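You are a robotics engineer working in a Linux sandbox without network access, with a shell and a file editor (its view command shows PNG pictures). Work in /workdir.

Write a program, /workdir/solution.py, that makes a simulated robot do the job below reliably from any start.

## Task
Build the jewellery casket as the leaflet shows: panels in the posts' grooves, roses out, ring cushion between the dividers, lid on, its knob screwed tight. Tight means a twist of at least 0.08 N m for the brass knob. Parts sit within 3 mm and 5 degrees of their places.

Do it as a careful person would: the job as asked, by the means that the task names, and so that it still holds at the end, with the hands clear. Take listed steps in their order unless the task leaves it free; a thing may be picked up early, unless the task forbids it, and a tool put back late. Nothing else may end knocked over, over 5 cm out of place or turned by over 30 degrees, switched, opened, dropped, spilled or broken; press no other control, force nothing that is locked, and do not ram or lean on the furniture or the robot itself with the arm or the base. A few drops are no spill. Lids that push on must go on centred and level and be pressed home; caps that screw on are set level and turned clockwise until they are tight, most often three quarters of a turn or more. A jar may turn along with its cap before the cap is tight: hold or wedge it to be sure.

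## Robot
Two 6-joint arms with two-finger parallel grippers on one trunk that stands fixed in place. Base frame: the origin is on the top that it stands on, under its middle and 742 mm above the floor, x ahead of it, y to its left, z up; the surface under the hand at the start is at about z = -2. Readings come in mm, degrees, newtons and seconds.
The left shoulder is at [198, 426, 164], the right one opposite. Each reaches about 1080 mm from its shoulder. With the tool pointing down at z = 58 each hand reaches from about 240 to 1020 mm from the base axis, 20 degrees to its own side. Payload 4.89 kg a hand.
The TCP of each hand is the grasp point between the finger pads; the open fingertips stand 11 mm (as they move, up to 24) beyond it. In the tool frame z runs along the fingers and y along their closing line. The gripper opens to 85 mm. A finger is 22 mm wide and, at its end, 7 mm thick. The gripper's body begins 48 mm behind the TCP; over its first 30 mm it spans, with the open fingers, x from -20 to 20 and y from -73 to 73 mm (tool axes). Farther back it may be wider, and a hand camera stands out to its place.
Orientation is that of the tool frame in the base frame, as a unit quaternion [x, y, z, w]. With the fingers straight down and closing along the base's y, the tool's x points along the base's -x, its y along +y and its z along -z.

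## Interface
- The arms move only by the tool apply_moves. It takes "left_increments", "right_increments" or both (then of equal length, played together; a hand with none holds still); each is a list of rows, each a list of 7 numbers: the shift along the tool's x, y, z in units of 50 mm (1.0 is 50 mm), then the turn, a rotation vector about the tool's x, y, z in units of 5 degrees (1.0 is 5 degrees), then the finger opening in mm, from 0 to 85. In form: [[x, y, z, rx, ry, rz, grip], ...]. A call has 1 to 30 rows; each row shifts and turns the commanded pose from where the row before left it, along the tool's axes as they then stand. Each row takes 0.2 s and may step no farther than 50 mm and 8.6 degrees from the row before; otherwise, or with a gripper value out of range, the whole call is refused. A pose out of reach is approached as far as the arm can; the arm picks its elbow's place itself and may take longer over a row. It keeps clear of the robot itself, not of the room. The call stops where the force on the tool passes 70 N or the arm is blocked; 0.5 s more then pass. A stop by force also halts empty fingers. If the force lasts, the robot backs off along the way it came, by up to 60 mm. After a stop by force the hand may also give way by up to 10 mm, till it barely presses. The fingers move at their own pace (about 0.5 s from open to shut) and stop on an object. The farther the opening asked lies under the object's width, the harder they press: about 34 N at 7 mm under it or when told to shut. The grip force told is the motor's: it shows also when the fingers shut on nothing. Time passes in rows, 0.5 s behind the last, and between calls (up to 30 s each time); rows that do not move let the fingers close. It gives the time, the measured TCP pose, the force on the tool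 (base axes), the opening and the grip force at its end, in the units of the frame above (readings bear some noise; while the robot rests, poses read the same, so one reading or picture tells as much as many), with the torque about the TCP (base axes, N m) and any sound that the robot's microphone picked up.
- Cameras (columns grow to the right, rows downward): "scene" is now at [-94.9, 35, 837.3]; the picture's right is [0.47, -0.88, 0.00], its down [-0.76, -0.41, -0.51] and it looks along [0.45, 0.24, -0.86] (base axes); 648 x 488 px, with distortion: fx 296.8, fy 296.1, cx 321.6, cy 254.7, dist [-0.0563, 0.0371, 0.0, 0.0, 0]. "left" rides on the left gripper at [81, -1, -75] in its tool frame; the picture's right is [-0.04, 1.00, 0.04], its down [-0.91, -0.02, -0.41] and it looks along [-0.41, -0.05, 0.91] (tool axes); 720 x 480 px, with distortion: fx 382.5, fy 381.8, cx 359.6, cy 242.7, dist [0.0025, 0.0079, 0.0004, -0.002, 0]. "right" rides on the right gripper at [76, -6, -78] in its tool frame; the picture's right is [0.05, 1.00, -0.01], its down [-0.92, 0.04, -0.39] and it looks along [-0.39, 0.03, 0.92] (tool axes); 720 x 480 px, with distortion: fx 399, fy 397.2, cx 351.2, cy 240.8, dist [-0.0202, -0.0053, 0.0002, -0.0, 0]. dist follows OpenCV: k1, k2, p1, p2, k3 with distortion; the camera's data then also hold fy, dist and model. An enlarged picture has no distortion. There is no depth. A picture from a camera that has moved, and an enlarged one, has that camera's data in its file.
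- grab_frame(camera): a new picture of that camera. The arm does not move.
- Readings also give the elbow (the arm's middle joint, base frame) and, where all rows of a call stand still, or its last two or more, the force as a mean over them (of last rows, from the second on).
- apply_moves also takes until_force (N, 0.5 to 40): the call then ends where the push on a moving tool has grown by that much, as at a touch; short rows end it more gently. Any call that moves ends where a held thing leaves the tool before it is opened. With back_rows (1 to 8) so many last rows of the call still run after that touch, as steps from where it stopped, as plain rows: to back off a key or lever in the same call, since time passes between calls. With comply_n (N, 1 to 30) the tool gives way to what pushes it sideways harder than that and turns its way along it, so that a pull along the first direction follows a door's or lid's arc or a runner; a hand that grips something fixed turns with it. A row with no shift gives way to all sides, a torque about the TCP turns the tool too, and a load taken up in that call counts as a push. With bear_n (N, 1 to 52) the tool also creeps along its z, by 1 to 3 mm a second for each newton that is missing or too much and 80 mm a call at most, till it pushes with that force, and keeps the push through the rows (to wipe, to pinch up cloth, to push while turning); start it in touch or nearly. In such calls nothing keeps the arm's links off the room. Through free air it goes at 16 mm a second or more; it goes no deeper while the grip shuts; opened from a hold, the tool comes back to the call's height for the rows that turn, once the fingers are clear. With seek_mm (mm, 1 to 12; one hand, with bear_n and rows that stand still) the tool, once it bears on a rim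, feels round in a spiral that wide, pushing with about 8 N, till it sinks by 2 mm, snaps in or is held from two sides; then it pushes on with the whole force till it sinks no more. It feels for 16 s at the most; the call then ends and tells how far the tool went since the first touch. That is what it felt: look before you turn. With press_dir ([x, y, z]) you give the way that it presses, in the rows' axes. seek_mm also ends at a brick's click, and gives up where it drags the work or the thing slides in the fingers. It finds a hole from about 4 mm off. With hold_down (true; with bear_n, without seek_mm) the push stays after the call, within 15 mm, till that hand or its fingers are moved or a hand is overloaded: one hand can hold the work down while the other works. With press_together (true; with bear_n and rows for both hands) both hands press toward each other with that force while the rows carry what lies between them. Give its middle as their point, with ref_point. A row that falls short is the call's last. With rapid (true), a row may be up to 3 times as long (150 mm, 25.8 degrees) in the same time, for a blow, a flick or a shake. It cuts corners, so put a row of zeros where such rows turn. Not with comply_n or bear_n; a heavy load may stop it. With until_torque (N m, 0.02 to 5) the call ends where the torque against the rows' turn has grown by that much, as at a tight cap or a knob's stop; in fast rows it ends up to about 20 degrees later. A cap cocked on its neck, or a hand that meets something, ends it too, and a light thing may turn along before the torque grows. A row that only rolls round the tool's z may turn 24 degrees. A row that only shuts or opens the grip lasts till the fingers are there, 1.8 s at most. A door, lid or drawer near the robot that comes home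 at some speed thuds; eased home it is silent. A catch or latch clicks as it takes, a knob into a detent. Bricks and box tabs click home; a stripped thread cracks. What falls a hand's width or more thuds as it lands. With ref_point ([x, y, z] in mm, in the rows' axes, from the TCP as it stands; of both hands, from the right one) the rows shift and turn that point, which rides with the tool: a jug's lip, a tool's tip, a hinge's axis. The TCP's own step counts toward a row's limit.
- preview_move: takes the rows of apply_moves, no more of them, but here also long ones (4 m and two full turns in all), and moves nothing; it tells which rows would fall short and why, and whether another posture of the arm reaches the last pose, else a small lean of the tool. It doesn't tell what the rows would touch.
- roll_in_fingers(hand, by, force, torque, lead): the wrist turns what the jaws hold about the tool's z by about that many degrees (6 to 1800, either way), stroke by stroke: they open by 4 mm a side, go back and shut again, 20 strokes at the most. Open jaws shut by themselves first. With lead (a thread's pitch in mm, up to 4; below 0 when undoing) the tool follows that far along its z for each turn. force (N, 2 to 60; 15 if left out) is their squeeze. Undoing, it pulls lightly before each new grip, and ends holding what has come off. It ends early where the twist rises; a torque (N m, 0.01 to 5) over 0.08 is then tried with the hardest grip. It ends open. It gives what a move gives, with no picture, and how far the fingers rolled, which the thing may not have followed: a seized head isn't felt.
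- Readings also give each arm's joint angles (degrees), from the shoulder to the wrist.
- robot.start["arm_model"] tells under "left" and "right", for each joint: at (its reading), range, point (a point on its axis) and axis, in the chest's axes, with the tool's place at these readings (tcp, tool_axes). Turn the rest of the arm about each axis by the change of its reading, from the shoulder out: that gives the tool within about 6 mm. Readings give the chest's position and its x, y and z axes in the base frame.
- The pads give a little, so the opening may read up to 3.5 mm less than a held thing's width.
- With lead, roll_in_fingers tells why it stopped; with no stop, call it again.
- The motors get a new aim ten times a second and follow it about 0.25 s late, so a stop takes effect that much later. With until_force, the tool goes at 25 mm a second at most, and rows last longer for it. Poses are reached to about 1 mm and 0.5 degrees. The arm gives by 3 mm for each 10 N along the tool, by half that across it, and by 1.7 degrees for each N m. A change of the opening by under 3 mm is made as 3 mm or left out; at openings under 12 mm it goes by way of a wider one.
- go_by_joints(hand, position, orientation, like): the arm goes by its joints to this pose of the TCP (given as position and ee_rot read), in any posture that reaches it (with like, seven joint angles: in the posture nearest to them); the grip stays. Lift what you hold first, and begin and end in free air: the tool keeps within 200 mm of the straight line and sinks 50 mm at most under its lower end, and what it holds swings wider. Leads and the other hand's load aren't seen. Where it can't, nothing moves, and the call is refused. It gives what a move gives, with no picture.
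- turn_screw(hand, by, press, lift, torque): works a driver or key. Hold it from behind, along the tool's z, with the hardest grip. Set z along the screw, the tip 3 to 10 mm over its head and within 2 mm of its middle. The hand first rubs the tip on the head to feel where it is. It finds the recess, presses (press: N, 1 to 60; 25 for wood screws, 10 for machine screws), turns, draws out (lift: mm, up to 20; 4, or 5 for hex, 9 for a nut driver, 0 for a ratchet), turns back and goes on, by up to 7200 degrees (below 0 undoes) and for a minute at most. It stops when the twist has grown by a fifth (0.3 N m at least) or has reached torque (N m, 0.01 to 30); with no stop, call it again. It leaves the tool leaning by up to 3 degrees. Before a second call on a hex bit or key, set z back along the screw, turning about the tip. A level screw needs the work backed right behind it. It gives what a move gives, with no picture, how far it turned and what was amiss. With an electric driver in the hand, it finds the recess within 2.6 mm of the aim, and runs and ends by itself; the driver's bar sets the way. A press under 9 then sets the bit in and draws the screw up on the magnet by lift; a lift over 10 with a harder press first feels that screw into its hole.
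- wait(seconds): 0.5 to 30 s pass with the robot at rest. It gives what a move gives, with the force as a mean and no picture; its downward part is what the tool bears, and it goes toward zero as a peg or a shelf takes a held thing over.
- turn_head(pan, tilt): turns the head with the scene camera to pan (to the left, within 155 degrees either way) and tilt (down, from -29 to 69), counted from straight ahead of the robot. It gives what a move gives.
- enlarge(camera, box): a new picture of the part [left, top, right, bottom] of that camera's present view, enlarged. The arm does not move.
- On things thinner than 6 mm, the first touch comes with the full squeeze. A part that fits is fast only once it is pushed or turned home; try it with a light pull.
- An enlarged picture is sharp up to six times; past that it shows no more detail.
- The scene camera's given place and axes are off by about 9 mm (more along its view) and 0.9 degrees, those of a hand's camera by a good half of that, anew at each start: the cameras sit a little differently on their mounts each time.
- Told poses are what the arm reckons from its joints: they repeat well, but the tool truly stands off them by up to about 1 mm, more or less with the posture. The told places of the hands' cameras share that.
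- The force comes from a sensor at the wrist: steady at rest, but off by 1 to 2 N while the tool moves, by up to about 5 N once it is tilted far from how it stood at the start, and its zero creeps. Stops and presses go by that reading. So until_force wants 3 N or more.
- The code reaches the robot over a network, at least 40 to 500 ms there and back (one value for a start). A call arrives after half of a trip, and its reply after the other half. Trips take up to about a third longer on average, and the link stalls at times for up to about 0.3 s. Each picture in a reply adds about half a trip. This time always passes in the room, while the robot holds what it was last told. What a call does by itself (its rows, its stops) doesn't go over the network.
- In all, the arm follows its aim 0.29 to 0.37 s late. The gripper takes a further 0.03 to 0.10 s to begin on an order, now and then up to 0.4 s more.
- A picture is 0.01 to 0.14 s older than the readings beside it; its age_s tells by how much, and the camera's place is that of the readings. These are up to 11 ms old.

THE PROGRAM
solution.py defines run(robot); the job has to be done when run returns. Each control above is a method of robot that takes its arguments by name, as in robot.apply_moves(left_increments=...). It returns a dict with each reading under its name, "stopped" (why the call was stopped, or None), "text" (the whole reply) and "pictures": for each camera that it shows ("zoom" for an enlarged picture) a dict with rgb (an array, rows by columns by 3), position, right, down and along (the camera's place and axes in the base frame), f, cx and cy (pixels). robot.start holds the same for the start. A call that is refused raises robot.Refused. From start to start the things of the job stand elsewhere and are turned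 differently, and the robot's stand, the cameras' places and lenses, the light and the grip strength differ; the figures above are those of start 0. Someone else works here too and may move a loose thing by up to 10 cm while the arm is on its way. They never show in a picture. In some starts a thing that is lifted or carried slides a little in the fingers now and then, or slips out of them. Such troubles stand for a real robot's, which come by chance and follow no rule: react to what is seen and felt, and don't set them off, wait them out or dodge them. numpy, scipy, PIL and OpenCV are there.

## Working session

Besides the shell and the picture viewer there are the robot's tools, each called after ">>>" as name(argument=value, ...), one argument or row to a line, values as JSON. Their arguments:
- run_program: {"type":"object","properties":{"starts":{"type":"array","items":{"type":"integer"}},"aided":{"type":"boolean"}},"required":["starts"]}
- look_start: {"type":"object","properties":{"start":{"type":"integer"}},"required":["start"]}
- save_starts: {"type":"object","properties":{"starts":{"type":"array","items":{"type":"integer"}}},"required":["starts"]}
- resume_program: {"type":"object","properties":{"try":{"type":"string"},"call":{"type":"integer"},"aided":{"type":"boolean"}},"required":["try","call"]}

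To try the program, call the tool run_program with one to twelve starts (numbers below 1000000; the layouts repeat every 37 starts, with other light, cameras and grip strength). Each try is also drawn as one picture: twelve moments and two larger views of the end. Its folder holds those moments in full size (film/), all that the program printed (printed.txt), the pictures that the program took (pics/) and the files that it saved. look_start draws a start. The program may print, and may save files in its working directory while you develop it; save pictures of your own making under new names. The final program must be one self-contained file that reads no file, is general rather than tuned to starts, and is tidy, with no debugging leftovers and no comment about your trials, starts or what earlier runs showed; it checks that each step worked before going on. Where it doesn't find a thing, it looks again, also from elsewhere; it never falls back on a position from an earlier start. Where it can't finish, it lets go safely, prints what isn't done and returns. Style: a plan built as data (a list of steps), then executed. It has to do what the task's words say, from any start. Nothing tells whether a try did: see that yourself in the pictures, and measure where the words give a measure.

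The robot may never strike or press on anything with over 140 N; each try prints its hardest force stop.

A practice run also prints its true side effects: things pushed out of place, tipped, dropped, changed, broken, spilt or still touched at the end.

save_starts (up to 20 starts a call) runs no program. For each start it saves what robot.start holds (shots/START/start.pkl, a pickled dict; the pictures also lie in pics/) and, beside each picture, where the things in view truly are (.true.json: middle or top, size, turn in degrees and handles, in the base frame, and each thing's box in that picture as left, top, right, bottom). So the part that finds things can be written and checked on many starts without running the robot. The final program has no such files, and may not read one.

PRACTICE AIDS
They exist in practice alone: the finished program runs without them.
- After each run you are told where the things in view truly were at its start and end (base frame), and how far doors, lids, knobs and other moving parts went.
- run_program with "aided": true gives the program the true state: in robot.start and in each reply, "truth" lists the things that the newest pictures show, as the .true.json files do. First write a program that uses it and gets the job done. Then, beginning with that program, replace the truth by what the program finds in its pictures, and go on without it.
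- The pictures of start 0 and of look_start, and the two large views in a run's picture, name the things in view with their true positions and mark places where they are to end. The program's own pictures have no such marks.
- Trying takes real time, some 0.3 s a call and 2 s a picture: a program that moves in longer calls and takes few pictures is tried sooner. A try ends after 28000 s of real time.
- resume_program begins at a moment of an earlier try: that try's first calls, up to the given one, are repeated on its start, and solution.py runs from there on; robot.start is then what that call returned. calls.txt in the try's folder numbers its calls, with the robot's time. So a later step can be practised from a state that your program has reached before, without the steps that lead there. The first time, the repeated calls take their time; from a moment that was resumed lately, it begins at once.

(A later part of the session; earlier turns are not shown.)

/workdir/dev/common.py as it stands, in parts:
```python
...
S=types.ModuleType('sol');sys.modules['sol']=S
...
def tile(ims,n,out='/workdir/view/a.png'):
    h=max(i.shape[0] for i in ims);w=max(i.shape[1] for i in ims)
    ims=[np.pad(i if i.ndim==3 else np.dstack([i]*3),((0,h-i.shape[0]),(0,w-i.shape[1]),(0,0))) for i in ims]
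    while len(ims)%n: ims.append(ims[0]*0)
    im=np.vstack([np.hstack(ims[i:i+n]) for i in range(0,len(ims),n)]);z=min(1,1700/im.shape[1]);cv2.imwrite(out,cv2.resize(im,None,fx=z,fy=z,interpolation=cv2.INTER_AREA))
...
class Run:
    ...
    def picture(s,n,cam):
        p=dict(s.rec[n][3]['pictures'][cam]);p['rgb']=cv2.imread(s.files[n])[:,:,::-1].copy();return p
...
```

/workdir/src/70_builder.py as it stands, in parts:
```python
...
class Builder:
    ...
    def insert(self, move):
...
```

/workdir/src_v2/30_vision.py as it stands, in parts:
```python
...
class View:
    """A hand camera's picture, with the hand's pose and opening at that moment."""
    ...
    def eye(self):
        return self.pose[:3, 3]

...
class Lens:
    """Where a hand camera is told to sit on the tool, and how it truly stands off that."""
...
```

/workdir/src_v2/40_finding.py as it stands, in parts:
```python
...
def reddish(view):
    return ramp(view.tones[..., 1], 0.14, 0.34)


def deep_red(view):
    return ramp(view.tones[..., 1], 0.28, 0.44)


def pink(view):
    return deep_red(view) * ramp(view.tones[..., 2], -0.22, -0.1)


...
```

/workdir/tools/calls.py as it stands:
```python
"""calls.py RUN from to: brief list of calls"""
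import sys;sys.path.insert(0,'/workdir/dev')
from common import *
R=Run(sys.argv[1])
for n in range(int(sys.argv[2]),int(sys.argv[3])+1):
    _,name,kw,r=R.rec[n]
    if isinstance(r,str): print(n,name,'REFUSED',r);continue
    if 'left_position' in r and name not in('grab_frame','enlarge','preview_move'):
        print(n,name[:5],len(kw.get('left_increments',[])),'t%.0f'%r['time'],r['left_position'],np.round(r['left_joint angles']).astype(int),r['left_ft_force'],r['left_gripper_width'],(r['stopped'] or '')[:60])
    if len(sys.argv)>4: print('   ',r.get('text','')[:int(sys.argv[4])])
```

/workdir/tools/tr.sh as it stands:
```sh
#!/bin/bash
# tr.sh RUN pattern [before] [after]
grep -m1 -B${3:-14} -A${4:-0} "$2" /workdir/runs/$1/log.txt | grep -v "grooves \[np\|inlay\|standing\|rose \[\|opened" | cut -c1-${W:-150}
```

>>> run_program(
  starts=[11,12,15,16,17,18,19,20,21,22,28,36],
)

```text
start 11: the program ran to its end; ended at 437 s after 339 calls; force stops 0; side effects: none; picture: runs/013_start11/film.png
truly, at the start (base frame, mm): corner post middle [415.0, 449.0, 34.0], turned -122.0 degrees; corner post middle [371.0, 407.0, 30.0], turned -36.0 degrees; corner post middle [313.0, 346.0, 35.0], turned -137.0 degrees; corner post middle [254.0, 302.0, 34.0], turned 165.0 degrees; long rose panel middle [597.0, 389.0, 29.0], turned 43.0 degrees; long rose panel middle [626.0, 358.0, 29.0], turned 43.0 degrees; short rose panel middle [470.0, 514.0, 29.0], turned 2.0 degrees; short rose panel middle [568.0, 420.0, 29.0], turned 8.0 degrees; divider middle [539.0, 451.0, 21.0], turned -137.0 degrees; divider middle [510.0, 483.0, 21.0], turned 43.0 degrees; ring cushion middle [225.0, 204.0, 20.0], turned -14.0 degrees; casket lid middle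 [290.0, 96.0, 25.0], turned 37.0 degrees; brass knob middle [152.0, 171.0, 18.0], turned 146.0 degrees; casket leaflet middle [607.0, 108.0, 130.0], turned -136.0 degrees; casket plinth middle [422.0, 264.0, 17.0], turned -137.0 degrees; blue work board middle [397.0, 291.0, 8.0], turned -137.0 degrees
truly, at the end (base frame, mm): corner post middle [444.0, 350.0, 40.0], turned -137.0 degrees; corner post middle [401.0, 178.0, 40.0], turned 43.0 degrees; corner post middle [510.0, 279.0, 40.0], turned 132.0 degrees; long rose panel middle [597.0, 389.0, 29.0], turned 43.0 degrees; long rose panel middle [626.0, 358.0, 29.0], turned 43.0 degrees; short rose panel middle [568.0, 420.0, 29.0], turned 8.0 degrees; divider middle [539.0, 451.0, 21.0], turned -137.0 degrees; divider middle [510.0, 483.0, 21.0], turned 43.0 degrees; ring cushion middle [225.0, 204.0, 20.0], turned -14.0 degrees; casket lid middle [290.0, 96.0, 25.0], turned 37.0 degrees; brass knob middle [152.0, 171.0, 18.0], turned 146.0 degrees; casket leaflet middle [607.0, 108.0, 130.0], turned -136.0 degrees
stand the posts in the plinth: no post is to be seen
stand the posts in the plinth: no post is to be seen
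stand the posts in the plinth: no post is to be seen
Not done: stand the posts in the plinth; slide the long panels into the grooves, roses out; slide the short panels into the grooves, roses out; stand the dividers in the lining; lay the ring cushion between the dividers; put the lid on; screw the knob tight; take the hand clear

start 12: the program ran to its end; ended at 1188 s after 763 calls; force stops 0; side effects: none; picture: runs/013_start12/film.png
truly, at the start (base frame, mm): corner post middle [408.0, 397.0, 27.0], turned 175.0 degrees; corner post middle [345.0, 337.0, 28.0], turned -135.0 degrees; corner post middle [335.0, 293.0, 27.0], turned -143.0 degrees; corner post middle [277.0, 269.0, 28.0], turned -135.0 degrees; long rose panel middle [612.0, 351.0, 21.0], turned 54.0 degrees; long rose panel middle [636.0, 320.0, 21.0], turned 46.0 degrees; short rose panel middle [557.0, 389.0, 21.0], turned 9.0 degrees; short rose panel middle [493.0, 468.0, 21.0], turned -136.0 degrees; divider middle [533.0, 417.0, 14.0], turned 10.0 degrees; divider middle [464.0, 501.0, 14.0], turned -122.0 degrees; ring cushion middle [188.0, 175.0, 12.0], turned -175.0 degrees; casket lid middle [300.0, 65.0, 18.0], turned 42.0 degrees; brass knob middle [170.0, 103.0, 10.0], turned -114.0 degrees; casket leaflet middle [617.0, 88.0, 123.0], turned -135.0 degrees; casket plinth middle [423.0, 224.0, 10.0], turned -135.0 degrees; blue work board middle [397.0, 251.0, 0.0], turned -135.0 degrees
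truly, at the end (base frame, mm): corner post middle [407.0, 137.0, 33.0], turned 45.0 degrees; long rose panel middle [460.0, 190.0, 38.0], turned 45.0 degrees; short rose panel middle [374.0, 170.0, 38.0], turned -45.0 degrees; divider middle [411.0, 209.0, 31.0], turned -45.0 degrees; casket lid middle [273.0, 169.0, 42.0], turned 49.0 degrees; brass knob middle [269.0, 165.0, 55.0], turned 159.0 degrees; casket plinth middle [425.0, 224.0, 10.0], turned -135.0 degrees; blue work board middle [397.0, 251.0, 0.0], turned -135.0 degrees; casket leaflet middle [617.0, 88.0, 123.0], turned -135.0 degrees; yellow shorts middle [146.0, -191.0, 23.0], its own corners (two of the hem, then the upper outer ends) [[103.0, -221.0, -9.0], [190.0, -301.0, -9.0], [276.0, -234.0, -7.0], [189.0, -110.0, -7.0]], the middle of its top edge [213.0, -234.0, -9.0], 18% lying open
screw the knob tight: the arm stopped: stopped in row 5 (left hand): the torque grew by the amount asked; the commanded pose is now the measured one
screw the knob tight: the hand fell short of its aim
screw the knob tight: the hand fell short of its aim
letting go: the hand fell short of its aim
Not done: screw the knob tight; take the hand clear

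start 15: the program ran to its end; ended at 1327 s after 861 calls; force stops 0; side effects: none; picture: runs/013_start15/film.png
truly, at the start (base frame, mm): corner post middle [405.0, 394.0, 37.0], turned 131.0 degrees; corner post middle [356.0, 383.0, 36.0], turned 145.0 degrees; corner post middle [305.0, 314.0, 36.0], turned -144.0 degrees; corner post middle [298.0, 252.0, 36.0], turned -89.0 degrees; long rose panel middle [611.0, 389.0, 30.0], turned 42.0 degrees; long rose panel middle [660.0, 336.0, 30.0], turned 42.0 degrees; short rose panel middle [508.0, 502.0, 30.0], turned -138.0 degrees; short rose panel middle [571.0, 443.0, 30.0], turned -108.0 degrees; divider middle [599.0, 402.0, 23.0], turned -138.0 degrees; divider middle [523.0, 467.0, 23.0], turned 30.0 degrees; ring cushion middle [218.0, 206.0, 21.0], turned 146.0 degrees; casket lid middle [292.0, 66.0, 27.0], turned 43.0 degrees; brass knob middle [154.0, 133.0, 19.0], turned 145.0 degrees; casket leaflet middle [606.0, 74.0, 130.0], turned -137.0 degrees; casket plinth middle [444.0, 238.0, 18.0], turned -138.0 degrees; blue work board middle [418.0, 267.0, 8.0], turned -138.0 degrees
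truly, at the end (base frame, mm): corner post middle [536.0, 253.0, 42.0], turned 132.0 degrees; corner post middle [420.0, 147.0, 42.0], turned 43.0 degrees; corner post middle [466.0, 328.0, 42.0], turned -137.0 degrees; corner post middle [351.0, 222.0, 42.0], turned -47.0 degrees; long rose panel middle [408.0, 274.0, 48.0], turned -138.0 degrees; long rose panel middle [478.0, 199.0, 48.0], turned 43.0 degrees; short rose panel middle [501.0, 290.0, 48.0], turned 133.0 degrees; short rose panel middle [385.0, 185.0, 48.0], turned -48.0 degrees; divider middle [459.0, 253.0, 40.0], turned 133.0 degrees; divider middle [427.0, 223.0, 40.0], turned -47.0 degrees; ring cushion middle [443.0, 239.0, 44.0], turned -137.0 degrees; casket lid middle [474.0, 407.0, 57.0], turned 115.0 degrees; brass knob middle [479.0, 412.0, 70.0], turned 133.0 degrees; blue work board middle [418.0, 267.0, 8.0], turned -138.0 degrees; casket plinth middle [443.0, 238.0, 18.0], turned -137.0 degrees; casket leaflet middle [606.0, 74.0, 130.0], turned -137.0 degrees
stand the dividers in the lining: the arm stopped: stopped in row 3 (left hand): the torque grew by the amount asked; the commanded pose is now the measured one
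screw the knob tight: the arm stopped: stopped in row 4 (left hand): the torque grew by the amount asked; the commanded pose is now the measured one
screw the knob tight: the hand fell short of its aim
screw the knob tight: the hand fell short of its aim
letting go: the hand fell short of its aim
Not done: screw the knob tight; take the hand clear

start 16: the program ran to its end; ended at 1303 s after 940 calls; force stops 0; side effects: none; picture: runs/013_start16/film.png
truly, at the start (base frame, mm): corner post middle [412.0, 445.0, 31.0], turned -95.0 degrees; corner post middle [346.0, 361.0, 32.0], turned 39.0 degrees; corner post middle [308.0, 328.0, 32.0], turned 41.0 degrees; corner post middle [212.0, 290.0, 31.0], turned 110.0 degrees; long rose panel middle [610.0, 365.0, 25.0], turned -139.0 degrees; long rose panel middle [631.0, 344.0, 25.0], turned 43.0 degrees; short rose panel middle [517.0, 455.0, 25.0], turned 71.0 degrees; short rose panel middle [551.0, 433.0, 25.0], turned 79.0 degrees; divider middle [491.0, 501.0, 17.0], turned -139.0 degrees; divider middle [580.0, 399.0, 17.0], turned 40.0 degrees; ring cushion middle [195.0, 205.0, 15.0], turned -157.0 degrees; casket lid middle [272.0, 72.0, 21.0], turned 51.0 degrees; brass knob middle [113.0, 149.0, 13.0], turned 83.0 degrees; casket leaflet middle [568.0, 53.0, 124.0], turned -138.0 degrees; casket plinth middle [421.0, 237.0, 12.0], turned -139.0 degrees; blue work board middle [395.0, 267.0, 2.0], turned -139.0 degrees
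truly, at the end (base frame, mm): corner post middle [447.0, 328.0, 37.0], turned -139.0 degrees; corner post middle [514.0, 249.0, 37.0], turned 128.0 degrees; corner post middle [395.0, 146.0, 37.0], turned 41.0 degrees; corner post middle [328.0, 224.0, 37.0], turned -49.0 degrees; long rose panel middle [387.0, 276.0, 43.0], turned -139.0 degrees; long rose panel middle [454.0, 197.0, 43.0], turned 41.0 degrees; short rose panel middle [362.0, 185.0, 43.0], turned -49.0 degrees; short rose panel middle [481.0, 288.0, 43.0], turned 130.0 degrees; divider middle [404.0, 223.0, 35.0], turned 131.0 degrees; divider middle [437.0, 251.0, 35.0], turned -49.0 degrees; ring cushion middle [421.0, 237.0, 39.0], turned -139.0 degrees; casket lid middle [560.0, 286.0, 53.0], turned 98.0 degrees; brass knob middle [567.0, 289.0, 66.0], turned 180.0 degrees; casket leaflet middle [574.0, 44.0, 124.0], turned -140.0 degrees
slide the short panels into the grooves, roses out: the arm stopped: stopped in row 5 (left hand): the held thing left the tool; the commanded pose is now the measured one
stand the dividers in the lining: the divider is not where it was thought to be
screw the knob tight: the arm stopped: stopped in row 11 (left hand): the torque grew by the amount asked; the commanded pose is now the measured one
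screw the knob tight: the hand fell short of its aim
screw the knob tight: no knob is to be seen
Not done: screw the knob tight; take the hand clear

start 17: the program ran to its end; ended at 26 s after 16 calls; force stops 0; side effects: none; picture: runs/013_start17/film.png
truly, at the start (base frame, mm): corner post middle [441.0, 457.0, 30.0], turned -133.0 degrees; corner post middle [406.0, 421.0, 30.0], turned -133.0 degrees; corner post middle [372.0, 385.0, 30.0], turned 134.0 degrees; corner post middle [310.0, 330.0, 29.0], turned 92.0 degrees; long rose panel middle [663.0, 448.0, 23.0], turned -133.0 degrees; long rose panel middle [682.0, 401.0, 23.0], turned 34.0 degrees; short rose panel middle [599.0, 510.0, 23.0], turned -168.0 degrees; short rose panel middle [567.0, 540.0, 23.0], turned -133.0 degrees; divider middle [631.0, 479.0, 16.0], turned 46.0 degrees; divider middle [512.0, 583.0, 16.0], turned 41.0 degrees; ring cushion middle [274.0, 246.0, 14.0], turned -27.0 degrees; casket lid middle [368.0, 137.0, 18.0], turned -54.0 degrees; brass knob middle [206.0, 183.0, 12.0], turned 152.0 degrees; casket leaflet middle [630.0, 124.0, 123.0], turned -133.0 degrees; casket plinth middle [490.0, 307.0, 11.0], turned -133.0 degrees; blue work board middle [462.0, 333.0, 1.0], turned -133.0 degrees
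truly, at the end (base frame, mm): corner post middle [441.0, 457.0, 30.0], turned -133.0 degrees; corner post middle [406.0, 421.0, 30.0], turned -133.0 degrees; corner post middle [372.0, 385.0, 30.0], turned 134.0 degrees; corner post middle [310.0, 330.0, 29.0], turned 92.0 degrees; long rose panel middle [663.0, 448.0, 23.0], turned -133.0 degrees; long rose panel middle [682.0, 401.0, 23.0], turned 34.0 degrees; short rose panel middle [599.0, 510.0, 23.0], turned -168.0 degrees; short rose panel middle [567.0, 540.0, 23.0], turned -133.0 degrees; divider middle [631.0, 479.0, 16.0], turned 46.0 degrees; divider middle [512.0, 583.0, 16.0], turned 41.0 degrees; ring cushion middle [274.0, 246.0, 14.0], turned -27.0 degrees; casket lid middle [368.0, 137.0, 18.0], turned -54.0 degrees; brass knob middle [206.0, 183.0, 12.0], turned 152.0 degrees
calibrate the hand camera: the camera cannot be brought there
calibrate the hand camera: the camera cannot be brought there
calibrate the hand camera: the camera cannot be brought there
letting go: the hand fell short of its aim
letting go: the hand fell short of its aim
letting go: the hand fell short of its aim
Not done: calibrate the hand camera; find the parts; stand the posts in the plinth; slide the long panels into the grooves, roses out; slide the short panels into the grooves, roses out; stand the dividers in the lining; lay the ring cushion between the dividers; put the lid on; screw the knob tight; take the hand clear

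start 18: the program ran to its end; ended at 1245 s after 776 calls; force stops 1, the hardest at 89 N; side effects: none; picture: runs/013_start18/film.png
truly, at the start (base frame, mm): corner post middle [446.0, 454.0, 33.0], turned -60.0 degrees; corner post middle [384.0, 340.0, 33.0], turned -152.0 degrees; corner post middle [337.0, 327.0, 34.0], turned -136.0 degrees; corner post middle [308.0, 245.0, 33.0], turned 89.0 degrees; long rose panel middle [620.0, 375.0, 28.0], turned 44.0 degrees; long rose panel middle [650.0, 344.0, 28.0], turned -137.0 degrees; short rose panel middle [561.0, 436.0, 28.0], turned -136.0 degrees; short rose panel middle [591.0, 406.0, 28.0], turned -105.0 degrees; divider middle [502.0, 498.0, 20.0], turned -104.0 degrees; divider middle [547.0, 460.0, 20.0], turned 45.0 degrees; ring cushion middle [242.0, 205.0, 19.0], turned -61.0 degrees; casket lid middle [313.0, 85.0, 24.0], turned 52.0 degrees; brass knob middle [168.0, 101.0, 17.0], turned -114.0 degrees; casket leaflet middle [587.0, 56.0, 129.0], turned -135.0 degrees; casket plinth middle [447.0, 246.0, 16.0], turned -136.0 degrees; blue work board middle [422.0, 273.0, 7.0], turned -136.0 degrees
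truly, at the end (base frame, mm): corner post middle [362.0, 230.0, 39.0], turned -46.0 degrees; corner post middle [429.0, 160.0, 39.0], turned 44.0 degrees; corner post middle [536.0, 262.0, 39.0], turned 134.0 degrees; long rose panel middle [483.0, 211.0, 44.0], turned 44.0 degrees; long rose panel middle [416.0, 282.0, 44.0], turned -136.0 degrees; short rose panel middle [396.0, 194.0, 44.0], turned -47.0 degrees; divider middle [435.0, 231.0, 37.0], turned -46.0 degrees; ring cushion middle [450.0, 245.0, 41.0], turned -136.0 degrees; casket lid middle [285.0, 217.0, 42.0], turned 64.0 degrees; brass knob middle [279.0, 219.0, 55.0], turned 170.0 degrees; casket plinth middle [449.0, 246.0, 16.0], turned -136.0 degrees; blue work board middle [422.0, 273.0, 7.0], turned -136.0 degrees; casket leaflet middle [587.0, 56.0, 129.0], turned -135.0 degrees
screw the knob tight: the arm stopped: stopped in row 6 (left hand): the torque grew by the amount asked; the commanded pose is now the measured one
screw the knob tight: the arm stopped: stopped in row 17 (left hand): the force on the tool passed its limit at 89 N (the readings are from after the stop); the commanded pose is now the measured one
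screw the knob tight: the hand fell short of its aim
letting go: the hand fell short of its aim
Not done: screw the knob tight; take the hand clear

start 19: the program ran to its end; ended at 1146 s after 774 calls; force stops 3, the hardest at 72 N; side effects: none; picture: runs/013_start19/film.png
truly, at the start (base frame, mm): corner post middle [451.0, 455.0, 37.0], turned 120.0 degrees; corner post middle [368.0, 360.0, 38.0], turned -46.0 degrees; corner post middle [331.0, 328.0, 38.0], turned 42.0 degrees; corner post middle [248.0, 264.0, 37.0], turned 123.0 degrees; long rose panel middle [611.0, 357.0, 31.0], turned 41.0 degrees; long rose panel middle [671.0, 324.0, 31.0], turned 43.0 degrees; short rose panel middle [554.0, 457.0, 31.0], turned 53.0 degrees; short rose panel middle [568.0, 398.0, 31.0], turned 23.0 degrees; divider middle [501.0, 473.0, 24.0], turned -118.0 degrees; divider middle [563.0, 430.0, 24.0], turned -138.0 degrees; ring cushion middle [211.0, 205.0, 22.0], turned 40.0 degrees; casket lid middle [297.0, 77.0, 27.0], turned 45.0 degrees; brass knob middle [180.0, 145.0, 20.0], turned 113.0 degrees; casket leaflet middle [630.0, 95.0, 132.0], turned -136.0 degrees; casket plinth middle [440.0, 242.0, 19.0], turned -138.0 degrees; blue work board middle [415.0, 270.0, 9.0], turned -138.0 degrees
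truly, at the end (base frame, mm): corner post middle [417.0, 155.0, 42.0], turned 41.0 degrees; long rose panel middle [473.0, 204.0, 48.0], turned 41.0 degrees; long rose panel middle [409.0, 280.0, 48.0], turned -138.0 degrees; short rose panel middle [386.0, 191.0, 48.0], turned -49.0 degrees; ring cushion middle [442.0, 243.0, 44.0], turned 42.0 degrees; casket lid middle [302.0, 201.0, 56.0], turned 45.0 degrees; brass knob middle [297.0, 196.0, 69.0], turned -5.0 degrees; casket plinth middle [441.0, 242.0, 19.0], turned -138.0 degrees; blue work board middle [416.0, 270.0, 9.0], turned -138.0 degrees; casket leaflet middle [630.0, 95.0, 132.0], turned -136.0 degrees; yellow shorts middle [140.0, -156.0, 32.0], its own corners (two of the hem, then the upper outer ends) [[95.0, -185.0, 0.0], [178.0, -269.0, 0.0], [268.0, -207.0, 2.0], [188.0, -78.0, 2.0]], the middle of its top edge [205.0, -204.0, 0.0], 18% lying open
screw the knob tight: the arm stopped: stopped in row 7 (left hand): the torque grew by the amount asked; the commanded pose is now the measured one
screw the knob tight: the arm stopped: stopped in row 15 (left hand): the force on the tool passed its limit at 72 N (the readings are from after the stop); the commanded pose is now the measured one
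screw the knob tight: the arm stopped: stopped in row 7 (left hand): the force on the tool passed its limit at 70 N (the readings are from after the stop); the commanded pose is now the measured one
letting go: the arm stopped: stopped in row 7 (left hand): the force on the tool passed its limit at 72 N (the readings are from after the stop); the commanded pose is now the measured one
Not done: screw the knob tight; take the hand clear

start 20: the program ran to its end; ended at 374 s after 344 calls; force stops 0; side effects: none; picture: runs/013_start20/film.png
truly, at the start (base frame, mm): corner post middle [339.0, 411.0, 37.0], turned 155.0 degrees; corner post middle [285.0, 362.0, 38.0], turned -129.0 degrees; corner post middle [244.0, 315.0, 33.0], turned 51.0 degrees; corner post middle [230.0, 228.0, 37.0], turned -75.0 degrees; long rose panel middle [533.0, 407.0, 31.0], turned 51.0 degrees; long rose panel middle [567.0, 379.0, 31.0], turned -129.0 degrees; short rose panel middle [394.0, 537.0, 31.0], turned 47.0 degrees; short rose panel middle [410.0, 485.0, 31.0], turned 35.0 degrees; divider middle [449.0, 455.0, 24.0], turned 23.0 degrees; divider middle [500.0, 434.0, 24.0], turned 51.0 degrees; ring cushion middle [152.0, 200.0, 22.0], turned -94.0 degrees; casket lid middle [260.0, 70.0, 28.0], turned 47.0 degrees; brass knob middle [71.0, 118.0, 20.0], turned 35.0 degrees; casket leaflet middle [564.0, 134.0, 132.0], turned -130.0 degrees; blue work board middle [346.0, 280.0, 10.0], turned -129.0 degrees; casket plinth middle [375.0, 256.0, 19.0], turned -129.0 degrees
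truly, at the end (base frame, mm): corner post middle [461.0, 284.0, 43.0], turned 140.0 degrees; corner post middle [385.0, 346.0, 43.0], turned -129.0 degrees; corner post middle [244.0, 315.0, 33.0], turned 51.0 degrees; corner post middle [289.0, 229.0, 43.0], turned -40.0 degrees; long rose panel middle [533.0, 407.0, 31.0], turned 51.0 degrees; long rose panel middle [567.0, 379.0, 31.0], turned -129.0 degrees; short rose panel middle [410.0, 485.0, 31.0], turned 35.0 degrees; divider middle [449.0, 455.0, 24.0], turned 23.0 degrees; divider middle [500.0, 434.0, 24.0], turned 51.0 degrees; ring cushion middle [152.0, 200.0, 22.0], turned -94.0 degrees; casket lid middle [260.0, 70.0, 28.0], turned 47.0 degrees; brass knob middle [71.0, 118.0, 20.0], turned 35.0 degrees; casket leaflet middle [564.0, 134.0, 132.0], turned -130.0 degrees
stand the posts in the plinth: no post is to be seen
stand the posts in the plinth: no post is to be seen
stand the posts in the plinth: no post is to be seen
Not done: stand the posts in the plinth; slide the long panels into the grooves, roses out; slide the short panels into the grooves, roses out; stand the dividers in the lining; lay the ring cushion between the dividers; put the lid on; screw the knob tight; take the hand clear

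start 21: the program ran to its end; ended at 1616 s after 1027 calls; force stops 0; side effects: none; picture: runs/013_start21/film.png
truly, at the start (base frame, mm): corner post middle [286.0, 351.0, 33.0], turned -134.0 degrees; corner post middle [237.0, 337.0, 32.0], turned -13.0 degrees; corner post middle [208.0, 244.0, 32.0], turned -83.0 degrees; long rose panel middle [555.0, 363.0, 26.0], turned 37.0 degrees; long rose panel middle [570.0, 320.0, 26.0], turned 40.0 degrees; short rose panel middle [442.0, 465.0, 26.0], turned 46.0 degrees; short rose panel middle [490.0, 393.0, 26.0], turned 51.0 degrees; divider middle [448.0, 442.0, 19.0], turned -133.0 degrees; divider middle [411.0, 494.0, 19.0], turned -134.0 degrees; ring cushion middle [147.0, 179.0, 17.0], turned 116.0 degrees; casket lid middle [232.0, 79.0, 23.0], turned 129.0 degrees; brass knob middle [100.0, 92.0, 15.0], turned -55.0 degrees; casket leaflet middle [463.0, -6.0, 127.0], turned -131.0 degrees; casket plinth middle [366.0, 240.0, 14.0], turned -134.0 degrees; earring box middle [515.0, 883.0, 3.0], turned 174.0 degrees; blue work board middle [339.0, 265.0, 5.0], turned -134.0 degrees
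truly, at the end (base frame, mm): corner post middle [455.0, 259.0, 37.0], turned 136.0 degrees; corner post middle [385.0, 326.0, 37.0], turned -134.0 degrees; corner post middle [281.0, 218.0, 37.0], turned -44.0 degrees; corner post middle [351.0, 151.0, 37.0], turned 46.0 degrees; short rose panel middle [419.0, 293.0, 43.0], turned 136.0 degrees; short rose panel middle [316.0, 185.0, 43.0], turned -44.0 degrees; casket lid middle [368.0, 237.0, 71.0], turned -134.0 degrees; brass knob middle [368.0, 237.0, 86.0], turned 62.0 degrees
truly, parts that move: pink mailer right inner wall turns from 90 (shut) to 0 (open) degrees: 0 at the start, 0 to 0 on the way, 0 at the end
stand the posts in the plinth: the post jams on its way down
stand the dividers in the lining: the arm stopped: stopped in row 6 (left hand): the held thing left the tool; the commanded pose is now the measured one
screw the knob tight: the knob does not come tight
screw the knob tight: no knob is to be seen
screw the knob tight: no knob is to be seen
Not done: screw the knob tight; take the hand clear

start 22: the program ran to its end; ended at 1172 s after 838 calls; force stops 0; side effects: none; picture: runs/013_start22/film.png
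truly, at the start (base frame, mm): corner post middle [436.0, 413.0, 32.0], turned -174.0 degrees; corner post middle [364.0, 372.0, 33.0], turned 42.0 degrees; corner post middle [304.0, 354.0, 32.0], turned 96.0 degrees; corner post middle [261.0, 286.0, 32.0], turned -101.0 degrees; long rose panel middle [626.0, 382.0, 26.0], turned 43.0 degrees; long rose panel middle [674.0, 333.0, 26.0], turned 50.0 degrees; short rose panel middle [571.0, 453.0, 26.0], turned 8.0 degrees; short rose panel middle [534.0, 481.0, 26.0], turned -137.0 degrees; divider middle [504.0, 514.0, 19.0], turned -175.0 degrees; divider middle [596.0, 415.0, 19.0], turned -137.0 degrees; ring cushion middle [219.0, 225.0, 17.0], turned -50.0 degrees; casket lid middle [301.0, 49.0, 21.0], turned -46.0 degrees; brass knob middle [165.0, 117.0, 15.0], turned -8.0 degrees; casket leaflet middle [579.0, 48.0, 126.0], turned -136.0 degrees; casket plinth middle [442.0, 250.0, 14.0], turned -137.0 degrees; blue work board middle [415.0, 279.0, 4.0], turned -137.0 degrees
truly, at the end (base frame, mm): corner post middle [464.0, 339.0, 38.0], turned -140.0 degrees; corner post middle [349.0, 234.0, 38.0], turned -47.0 degrees; corner post middle [418.0, 159.0, 38.0], turned 43.0 degrees; corner post middle [533.0, 264.0, 38.0], turned 135.0 degrees; long rose panel middle [475.0, 211.0, 44.0], turned 42.0 degrees; long rose panel middle [406.0, 286.0, 44.0], turned -138.0 degrees; short rose panel middle [384.0, 196.0, 44.0], turned -48.0 degrees; short rose panel middle [499.0, 301.0, 44.0], turned 133.0 degrees; divider middle [458.0, 264.0, 36.0], turned 132.0 degrees; divider middle [426.0, 235.0, 36.0], turned 133.0 degrees; ring cushion middle [442.0, 249.0, 40.0], turned -138.0 degrees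; casket lid middle [529.0, 370.0, 49.0], turned 106.0 degrees; brass knob middle [534.0, 374.0, 62.0], turned 128.0 degrees; casket leaflet middle [579.0, 48.0, 126.0], turned -136.0 degrees
stand the posts in the plinth: no post is to be seen
screw the knob tight: the arm stopped: stopped in row 6 (left hand): the torque grew by the amount asked; the commanded pose is now the measured one
screw the knob tight: the hand fell short of its aim
screw the knob tight: no knob is to be seen
Not done: screw the knob tight; take the hand clear

start 28: the program ran to its end; ended at 408 s after 345 calls; force stops 0; side effects: none; picture: runs/013_start28/film.png
truly, at the start (base frame, mm): corner post middle [359.0, 407.0, 30.0], turned -17.0 degrees; corner post middle [363.0, 346.0, 9.0], turned -97.0 degrees; corner post middle [296.0, 325.0, 30.0], turned -133.0 degrees; corner post middle [251.0, 270.0, 31.0], turned -32.0 degrees; long rose panel middle [573.0, 372.0, 24.0], turned 48.0 degrees; long rose panel middle [602.0, 343.0, 24.0], turned 51.0 degrees; short rose panel middle [494.0, 435.0, 24.0], turned 49.0 degrees; short rose panel middle [406.0, 499.0, 24.0], turned -123.0 degrees; divider middle [462.0, 463.0, 17.0], turned -167.0 degrees; divider middle [527.0, 407.0, 17.0], turned 14.0 degrees; ring cushion middle [203.0, 159.0, 15.0], turned -179.0 degrees; casket lid middle [281.0, 58.0, 21.0], turned 49.0 degrees; brass knob middle [109.0, 116.0, 13.0], turned 158.0 degrees; casket leaflet middle [572.0, 70.0, 125.0], turned -129.0 degrees; casket plinth middle [399.0, 237.0, 12.0], turned -131.0 degrees; blue work board middle [371.0, 261.0, 3.0], turned -131.0 degrees
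truly, at the end (base frame, mm): corner post middle [483.0, 261.0, 35.0], turned 139.0 degrees; corner post middle [362.0, 346.0, 9.0], turned -97.0 degrees; corner post middle [410.0, 324.0, 35.0], turned -131.0 degrees; corner post middle [315.0, 212.0, 35.0], turned -41.0 degrees; long rose panel middle [572.0, 373.0, 24.0], turned 48.0 degrees; long rose panel middle [602.0, 343.0, 24.0], turned 51.0 degrees; short rose panel middle [494.0, 435.0, 24.0], turned 49.0 degrees; divider middle [462.0, 463.0, 17.0], turned -167.0 degrees; divider middle [526.0, 407.0, 17.0], turned 14.0 degrees; ring cushion middle [203.0, 159.0, 15.0], turned -179.0 degrees; casket lid middle [281.0, 58.0, 21.0], turned 49.0 degrees; brass knob middle [109.0, 116.0, 13.0], turned 158.0 degrees; casket leaflet middle [572.0, 70.0, 125.0], turned -129.0 degrees; casket plinth middle [399.0, 236.0, 12.0], turned -131.0 degrees
stand the posts in the plinth: no post is to be seen
stand the posts in the plinth: no post is to be seen
stand the posts in the plinth: no post is to be seen
Not done: stand the posts in the plinth; slide the long panels into the grooves, roses out; slide the short panels into the grooves, roses out; stand the dividers in the lining; lay the ring cushion between the dividers; put the lid on; screw the knob tight; take the hand clear

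start 36: the program ran to its end; ended at 1304 s after 782 calls; force stops 2, the hardest at 73 N; side effects: none; picture: runs/013_start36/film.png
truly, at the start (base frame, mm): corner post middle [375.0, 427.0, 37.0], turned 142.0 degrees; corner post middle [339.0, 389.0, 37.0], turned -37.0 degrees; corner post middle [304.0, 351.0, 37.0], turned 38.0 degrees; corner post middle [252.0, 266.0, 36.0], turned 38.0 degrees; long rose panel middle [605.0, 419.0, 30.0], turned 47.0 degrees; long rose panel middle [623.0, 393.0, 30.0], turned 52.0 degrees; short rose panel middle [505.0, 513.0, 30.0], turned 12.0 degrees; short rose panel middle [578.0, 456.0, 30.0], turned 10.0 degrees; divider middle [471.0, 545.0, 22.0], turned 47.0 degrees; divider middle [538.0, 482.0, 22.0], turned 47.0 degrees; ring cushion middle [203.0, 207.0, 20.0], turned 164.0 degrees; casket lid middle [300.0, 88.0, 24.0], turned 130.0 degrees; brass knob middle [123.0, 140.0, 18.0], turned -3.0 degrees; casket leaflet middle [605.0, 121.0, 128.0], turned -132.0 degrees; casket plinth middle [427.0, 271.0, 17.0], turned -133.0 degrees; yellow shorts middle [162.0, -151.0, 29.0], its own corners (two of the hem, then the upper outer ends) [[120.0, -183.0, -3.0], [209.0, -260.0, -3.0], [294.0, -190.0, -1.0], [203.0, -69.0, -1.0]], the middle of its top edge [230.0, -192.0, -3.0], 18% lying open
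truly, at the end (base frame, mm): corner post middle [412.0, 177.0, 42.0], turned 47.0 degrees; long rose panel middle [467.0, 235.0, 48.0], turned 47.0 degrees; short rose panel middle [375.0, 212.0, 48.0], turned -44.0 degrees; divider middle [415.0, 254.0, 40.0], turned -43.0 degrees; ring cushion middle [430.0, 270.0, 44.0], turned -133.0 degrees; casket lid middle [268.0, 210.0, 53.0], turned -127.0 degrees; brass knob middle [264.0, 205.0, 67.0], turned 116.0 degrees; casket plinth middle [429.0, 271.0, 17.0], turned -133.0 degrees; blue work board middle [398.0, 298.0, 7.0], turned -133.0 degrees; casket leaflet middle [605.0, 121.0, 128.0], turned -132.0 degrees; yellow shorts middle [162.0, -151.0, 29.0], its own corners (two of the hem, then the upper outer ends) [[120.0, -183.0, -3.0], [209.0, -260.0, -3.0], [294.0, -190.0, -1.0], [203.0, -69.0, -1.0]], the middle of its top edge [230.0, -192.0, -3.0], 18% lying open
screw the knob tight: the arm stopped: stopped in row 14 (left hand): the torque grew by the amount asked; the commanded pose is now the measured one
screw the knob tight: the arm stopped: stopped in row 17 (left hand): the force on the tool passed its limit at 73 N (the readings are from after the stop); the commanded pose is now the measured one
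screw the knob tight: the arm stopped: stopped in row 7 (left hand): the force on the tool passed its limit at 71 N (the readings are from after the stop); the commanded pose is now the measured one
letting go: the hand fell short of its aim
Not done: screw the knob tight; take the hand clear
```

```bash
cd /workdir; for s in 12 15 16 18 19 21 22 36; do echo == $s; grep -h "gauge" runs/013_start$s/log.txt | awk '{printf "%s ", $4}'; echo; sed -n '/STEP.*knob/,$p' runs/013_start$s/log.txt | grep -m9 "PECK\|ROLL\|regripped\|twist [0-9]\|SOUND\|drops" | cut -c1-150; done
```

```text
== 12
0.232 0.57 0.223 0.342 0.181 0.212 
[738 983] drops [(np.float64(0.81), np.float64(1.5)), (np.float64(0.81), np.float64(1.5)), (np.float64(0.34), np.float64(-5.4)), (np.float64(0.33), np
[741 990] PECK [0. 0.] [0. 0.] True [-0.09 -0.11 -1.63]
[742 1049] ROLL (423.0 225.7 104.1 yaw 165.1 tilt 179.1) [-1.1  0.5  0.5] 32.9
[743 1110] ROLL (422.8 225.2 103.4 yaw 165.0 tilt 178.9) [-1.2  0.6  0.2] 32.9
[744 1156] ROLL (423.6 225.0 103.7 yaw 167.3 tilt 178.6) [-1.2 -0.4  0.2] 32.9
[745 1157] regripped [-1.4 -0.5  0.3] [ 0.03 -0.24  0.01]
== 15
0.611 0.384 0.242 0.317 0.695 0.082 
[836 1118] drops [(np.float64(0.85), np.float64(0.9)), (np.float64(0.85), np.float64(0.9)), (np.float64(0.22), np.float64(-5.3)), (np.float64(0.29), n
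[839 1126] PECK [0. 0.] [0. 0.] False [ 0.1   0.28 -2.41]
[840 1186] ROLL (444.2 238.3 115.3 yaw 163.1 tilt 179.5) [-0.4  0.1  1.9] 34.8
[841 1246] ROLL (444.6 237.6 113.7 yaw 163.3 tilt 178.6) [-0.7  0.4  1.5] 34.8
[842 1291] ROLL (444.9 237.2 116.0 yaw 155.9 tilt 178.3) [0.3 0.5 1.6] 33.9
[843 1293] regripped [0.  0.7 1.8] [-0.06 -0.02  0.  ]
== 16
0.306 0.021 0.563 0.026 -0.013 0.041 
[871 1062] drops [(np.float64(0.82), np.float64(1.2)), (np.float64(0.82), np.float64(1.1)), (np.float64(0.34), np.float64(-5.9)), (np.float64(0.3), np
[875 1071] PECK [0. 0.] [0. 0.] True [-0.23 -0.17 -2.39]
[876 1132] ROLL (423.4 237.2 111.2 yaw 162.1 tilt 178.6) [1.9 0.1 2. ] 35.3
[877 1194] ROLL (422.8 238.0 110.0 yaw 162.1 tilt 178.0) [ 2.  -0.2  1.2] 34.7
[878 1230] ROLL (424.2 238.2 109.1 yaw 149.2 tilt 177.9) [1.5 0.6 1.4] 34.7
[879 1232] regripped [1.5 0.2 1.4] [-0.06  0.23  0.02]
== 18
-0.244 0.158 0.043 0.329 0.065 0.071 
[749 1030] drops [(np.float64(0.84), np.float64(0.6)), (np.float64(0.85), np.float64(0.6)), (np.float64(0.3), np.float64(-5.8)), (np.float64(0.29), np
[754 1041] PECK [0. 0.] [0. 0.] False [ 0.63  0.22 -3.07]
[755 1103] ROLL (448.7 246.3 111.8 yaw 164.0 tilt 179.1) [-0.6  0.9  0.1] 32.7
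[756 1166] ROLL (448.4 246.9 112.0 yaw 164.4 tilt 179.0) [ 0.4 -0.9  0.4] 32.7
[757 1213] ROLL (448.3 247.3 116.3 yaw 156.5 tilt 178.3) [-0.5 -0.5 -0.1] 32.7
[758 1214] regripped [-0.3 -1.   0.5] [ 0.14 -0.01 -0.04]
== 19
0.763 0.792 0.449 5.754 4.34 0.04 
[741 930] drops [(np.float64(0.85), np.float64(0.7)), (np.float64(0.85), np.float64(0.7)), (np.float64(0.38), np.float64(-5.7)), (np.float64(0.39), np
[748 943] PECK [0. 0.] [0. 0.] True [-0.13  0.03 -2.28]
[749 1004] ROLL (440.4 241.9 113.6 yaw 162.1 tilt 179.2) [ 0.2 -0.1  0.6] 34.1
[750 1065] ROLL (439.3 242.4 112.1 yaw 162.2 tilt 178.7) [0.4 0.  0.5] 32.8
[751 1112] ROLL (438.9 242.4 111.5 yaw 173.2 tilt 178.0) [ 0.3 -0.2  1.1] 32.8
[752 1113] regripped [ 0.4 -0.4  1. ] [0.05 0.06 0.  ]
== 21
0.483 0.047 0.548 0.471 0.121 0.174 
[920 1358] drops [(np.float64(0.83), np.float64(1.4)), (np.float64(0.84), np.float64(1.3)), (np.float64(0.4), np.float64(-5.5)), (np.float64(0.35), np
[923 1365] PECK [0. 0.] [0. 0.] True [ 0.07 -0.19  0.33]
[924 1427] ROLL (369.1 237.7 113.6 yaw 166.9 tilt 178.8) [0.5 0.3 1. ] 32.8
[925 1491] ROLL (368.4 237.1 122.2 yaw -162.9 tilt 179.0) [0.4 0.5 1.3] 0.0
[926 1493] regripped [-0.1  0.3  2.1] [ 0.   -0.05 -0.01]
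[927 1499] twist 24.9 of -25.0 False [0.2 0.8 3.2] [-0.12  0.04  0.01]
== 22
-0.169 0.135 0.309 -0.346 -0.295 -0.323 
[769 942] drops [(np.float64(0.83), np.float64(0.7)), (np.float64(0.84), np.float64(0.6)), (np.float64(0.28), np.float64(-6.4)), (np.float64(0.25), np
[773 950] PECK [0. 0.] [0. 0.] False [-0.39  0.09 -3.31]
[774 1010] ROLL (441.5 249.1 112.4 yaw 162.2 tilt 179.1) [ 0.7 -0.8  0.6] 34.6
[775 1070] ROLL (442.2 247.5 110.3 yaw 162.1 tilt 178.1) [ 0.2 -1.   0.6] 34.6
[776 1104] ROLL (442.8 247.3 112.1 yaw 162.4 tilt 177.8) [-0.2 -0.5  0.9] 34.6
[777 1106] regripped [-0.2 -0.3  1.5] [ 0.1  -0.09  0.01]
== 36
0.877 0.498 0.442 0.499 0.353 0.437 
[751 1078] drops [(np.float64(0.85), np.float64(0.7)), (np.float64(0.85), np.float64(0.7)), (np.float64(0.29), np.float64(-3.1)), (np.float64(0.35), n
[756 1089] PECK [0. 0.] [0. 0.] False [ 0.08 -0.47 -1.99]
[757 1148] ROLL (428.4 271.4 117.0 yaw 166.8 tilt 179.3) [ 0.   0.1 -0.7] 35.6
[758 1206] ROLL (428.9 271.5 114.6 yaw 166.7 tilt 177.9) [-0.7 -0.6 -0.1] 35.6
[759 1262] ROLL (428.9 272.0 114.1 yaw -178.9 tilt 178.1) [-0.3 -0.1  0. ] 35.6
[760 1264] regripped [ 0.  -0.3  0.3] [ 0.09 -0.03 -0.01]
```

```bash
cd /workdir && cut -c1-330 runs/013_start17/log.txt | head -12; python tools/calls.py 013_start17 1 8 0 | cut -c1-250
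```

```text
[0 0] ==== PLAN 0 park the right arm
[1 4] ==== PLAN 1 find the work board
[4 9] plinth match 0.416
[7 13] plinth match 0.523
[7 13] lid match 0.447
[7 13] board (903.4 913.6 4.5 yaw 8.0 tilt 0.0) (913.0 960.4 4.5 yaw 8.0 tilt 0.0)
[7 13] ==== PLAN 2 calibrate the hand camera
[7 13] TROUBLE the camera cannot be brought there
[8 15] opened 0.0 [-0.1  0.   0.3]
[9 17] TROUBLE the camera cannot be brought there
[10 18] opened 0.0 [-0.6  0.2 -0.5]
[11 21] TROUBLE the camera cannot be brought there
1 apply 0 t4 [317.6, 790.4, 264.0] [-72  -7   0 109 102  90 -72] [0.2, -0.3, -0.2] 85.3 
    
    
3 apply 19 t9 [579.0, 496.0, 451.1] [-14  14   0  59  60 110 -56] [-0.5, 0.3, 0.9] 0.0 
    
    
    
6 apply 10 t13 [564.1, 497.6, 451.0] [-20  19   0  50  46  98 -18] [-0.2, -0.1, 0.1] 0.0 
    
    
8 apply 3 t15 [564.1, 497.5, 451.0] [-20  19   0  50  46  98 -18] [-0.1, 0.0, 0.3] 0.0 
    
```

```bash
cd /workdir && grep -h "INSPECT lid" runs/013*/log.txt | cut -c1-90; echo; grep -h "plinth match\|lid match" runs/013*/log.txt | grep "^\[[0-9] " | awk '{printf "%s %s, ", $3,$5}'; echo; tools/tr.sh 013_start21 "TROUBLE" 9; echo; tools/tr.sh 013_start21 "TROUBLE the arm" 7; echo; tools/tr.sh 013_start16 "TROUBLE" 7; echo;  tools/tr.sh 013_start16 "TROUBLE the div" 5; echo; tools/tr.sh 013_start15 "TROUBLE" 6; grep "standing post" runs/013_start22/log.txt | cut -c1-120
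```

```text
[703 949] INSPECT lid [ 0.89  0.47 -0.59  0.23  0.14 -0.01]
[801 1078] INSPECT lid [ 0.15 -0.59 -0.5  -0.06 -0.06 -0.03]
[836 1025] INSPECT lid [-0.65 -0.08 -0.51 -0.01 -0.07 -0.11]
[715 992] INSPECT lid [-0.6   0.7  -0.84 -0.01 -0.01  0.09]
[707 895] INSPECT lid [ 0.59  0.15 -0.42 -0.14  0.07  0.01]
[886 1316] INSPECT lid [ 0.06 -0.96 -0.58 -0.02  0.07  0.43]
[734 909] INSPECT lid [ 0.35 -0.48 -1.07  0.04 -0.02 -0.1 ]
[717 1038] INSPECT lid [ 1.5  -0.79 -0.5   0.1  -0.01  0.12]

plinth 0.538, lid 0.603, plinth 0.247, plinth 0.753, lid 0.749, plinth 0.61, lid 0.703, plinth 0.909, lid 0.693, plinth 0.416, plinth 0.523, lid 0.447, plinth 0.693, lid 0.786, plinth 0.91, lid 0.795, plinth 0.772, lid 0.8, plinth 0.945, lid 0.811, plinth 0.885, lid 0.653, plinth 0.809, lid 0.697, plinth 0.284, plinth 0.392, 
[230 308] measure post 0.88 0.88 [-0.05 -0.1  -0.26  0.18  0.11 -0.03] (280.1 218.7 39.7 yaw -44.1 tilt 0.8)
[230 308] hold [-2.02 -0.5   2.21 -0.12  0.6   0.15] loose 0.88 [-2.08 -0.49  2.24 -0.09  0.66  0.25]
[233 314] settle 3 0.49 [-0.03  0.03  0.25  0.05 -0.09 -0.04]
[234 318] feel 4.9 of 5.4 False 3.5 [-0.7  0.1  2.5] [-0.01 -0.07 -0.02] [-0.04  0.02 -0.19 -0.04]
[234 318] PECK [0. 0.] [0. 0.] False [-0.07 -0.24 -2.65]
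[235 319] feel 0.2 of 5.5 True 3.0 [-0.2  0.4  0.9] [-0.01 -0.11 -0.03] [-0.23 -0.13 -0.09  0.07]
[236 321] feel 0.0 of 5.3 True 3.5 [-0.3  0.2  1.4] [-0.02 -0.05  0.  ] [-0.3  -0.06 -0.13  0.07]
[237 322] feel 0.0 of 5.3 True 4.5 [-0.5  0.1  1.6] [-0.04 -0.09  0.  ] [-0.16 -0.06 -0.24 -0.04]
[238 323] feel 0.0 of 5.3 True 6.0 [0.  0.4 1.4] [-0.03 -0.1   0.  ] [-0.16  0.08 -0.09  0.07]
[238 323] TROUBLE the post jams on its way down

[636 940] settle 1 0.51 [ 0.04 -0.35  0.18 -0.08  0.12 -0.13]
[637 944] feel 31.2 of 31.8 False 4.0 [0.1 0.3 1.1] [0.04 0.04 0.01] [-0.68 -0.08  0.12 -0.13]
[638 946] gripped 3.6 [0.1 0.  0.9] [-0.68 -0.08 -0.62 -0.03  0.01 -0.13]
[639 949] feel -16.8 of -16.0 False 5.0 [-0.1  0.5  0.3] [0.07 0.04 0.03] [ 0.57 -0.13  0.11  0.  ]
[641 949] measure divider 0.95 0.95 [0.21 0.26 0.   0.   0.   0.  ] (410.9 493.9 19.4 yaw -133.7 tilt 0.1)
[641 949] hold [ 0.89 -0.26  0.62  0.   -0.01 -0.  ] loose 0.93 [ 1.54 -0.42 -1.8  -0.1   0.04  0.03]
[643 952] STOPPED stopped in row 6 (left hand): the held thing left the tool; the commanded pose is now the measured one
[643 952] TROUBLE the arm stopped: stopped in row 6 (left hand): the held thing left the tool; the commanded pose is now the measured one

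[472 569] settle 1 0.70 [ 0.46 -0.19 -0.22 -0.14 -0.15 -0.05]
[473 572] feel 32.4 of 32.2 False 4.0 [1.3 0.4 0.3] [ 0.17 -0.08 -0.01] [ 0.14  0.28 -0.15 -0.05]
[474 574] gripped 4.0 [0.9 0.1 1.2] [ 0.04  0.3   0.18  0.14  0.23 -0.05]
[475 577] feel -16.2 of -16.0 False 5.0 [1.  0.8 0. ] [ 0.13 -0.12  0.01] [-0.08 -0.39  0.    0.  ]
[477 577] measure short panel 0.95 0.95 [ 0.68 -0.06  0.    0.    0.   -0.  ] (550.7 432.6 16.1 yaw -101.3 tilt 0.1)
[477 577] hold [-0.73 -0.06 -0.18 -0.   -0.22  0.  ] loose 0.97 [-0.47 -0.06 -1.07 -0.24 -0.13 -0.02]
[479 579] STOPPED stopped in row 5 (left hand): the held thing left the tool; the commanded pose is now the measured one
[479 579] TROUBLE the arm stopped: stopped in row 5 (left hand): the held thing left the tool; the commanded pose is now the measured one

[590 703] measure plinth 0.86 0.76 [-0.09  0.18 -0.08  0.    0.    0.09] (421.5 237.1 -0.2 yaw -138.6 tilt 0.0)
[590 703] measure long panel 0.89 0.83 [-0.02  0.36 -0.01  0.12  0.06 -0.14] (387.5 276.5 18.3 yaw 41.3 tilt 0.1)
[590 703] measure long panel 0.92 0.89 [-0.33 -0.33  0.02 -0.   -0.01  0.  ] (455.9 198.6 18.1 yaw -138.7 tilt 0.1)
[590 703] fitting 0.238 0.0 -0.0 [ 0.77 -0.29 -0.3   0.77  0.    0.    0.    0.  ]
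[598 711] measure divider 0.69 0.32 [-0.32  0.5   0.13  0.01 -0.02 -0.08] (491.4 501.5 -0.0 yaw -138.7 tilt 0.0)
[598 711] TROUBLE the divider is not where it was thought to be

[543 717] measure divider 0.80 0.63 [-2.79 -0.44  0.35  0.02 -0.04 -0.21] (520.2 465.9 5.6 yaw 29.6 tilt 0.0)
[545 721] settle 1 0.67 [ 0.38 -0.27  0.03  0.02  0.04  0.04]
[546 724] feel 32.5 of 32.0 False 4.0 [-0.3  0.6  1.1] [ 0.09 -0.01  0.  ] [-0.16 -0.35  0.04  0.04]
[547 726] gripped 3.9 [-0.9  2.3  1.4] [-0.18  0.1   0.53 -0.09  0.01  0.04]
[548 728] feel -1.3 of -16.0 True 5.0 [-2.5  0.1  4.1] [ 0.03 -0.15  0.03] [ 0.19 -0.15 -0.08  0.11]
[549 729] STOPPED stopped in row 3 (left hand): the torque grew by the amount asked; the commanded pose is now the measured one
[549 729] TROUBLE the arm stopped: stopped in row 3 (left hand): the torque grew by the amount asked; the commanded pose is now the measured one
[94 97] standing post match 0.53 fit 0.68 cover 1.00 (304.6 353.9 1.1 yaw 96.3 tilt 0.3)
[94 97] standing post match 0.53 fit 0.75 cover 1.00 (261.7 285.8 0.8 yaw -100.7 tilt 0.3)
[94 97] standing post match 0.45 fit 0.15 cover 1.00 (256.4 -77.6 0.9 yaw 138.5 tilt 0.0)
[94 97] standing post match 0.43 fit 0.15 cover 0.50 (242.0 -60.0 0.6 yaw 127.8 tilt 0.0)
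[94 97] standing post match 0.40 fit 0.70 cover 1.00 (435.9 412.6 1.1 yaw -173.6 tilt 0.1)
[94 97] standing post match 0.34 fit 0.26 cover 0.67 (633.2 291.2 2.0 yaw 31.0 tilt 0.0)
[94 97] standing post match 0.32 fit 0.20 cover 0.67 (218.0 -45.1 1.2 yaw 178.0 tilt 0.0)
[94 97] standing post match 0.31 fit 0.29 cover 0.67 (657.3 320.8 1.5 yaw 128.5 tilt 0.3)
[283 300] standing post match 0.46 fit 0.17 cover 1.00 (255.7 -77.1 1.1 yaw 142.6 tilt 0.0)
[283 300] standing post match 0.40 fit 0.17 cover 0.50 (241.8 -60.5 0.8 yaw -149.7 tilt 0.0)
[283 300] standing post match 0.34 fit 0.69 cover 1.00 (364.6 371.2 2.4 yaw 43.2 tilt 0.3)
```

```bash
cd /workdir && python - <<'E'
import sys;sys.path.insert(0,'dev')
from common import *
R=Run('013_start17');ims=[]
for n in (4,7):
    v=S.View(R.picture(n,'left'),S.Lens(np.eye(4),np.eye(4)),0)
    ims+=[v.rgb[:,:,::-1],(np.dstack([S.pink(v),S.deep_red(v),S.reddish(v)])*255).astype(np.uint8)]
tile([cv2.resize(i,None,fx=.8,fy=.8) for i in ims],2)
E
```

```text
(no output)
```

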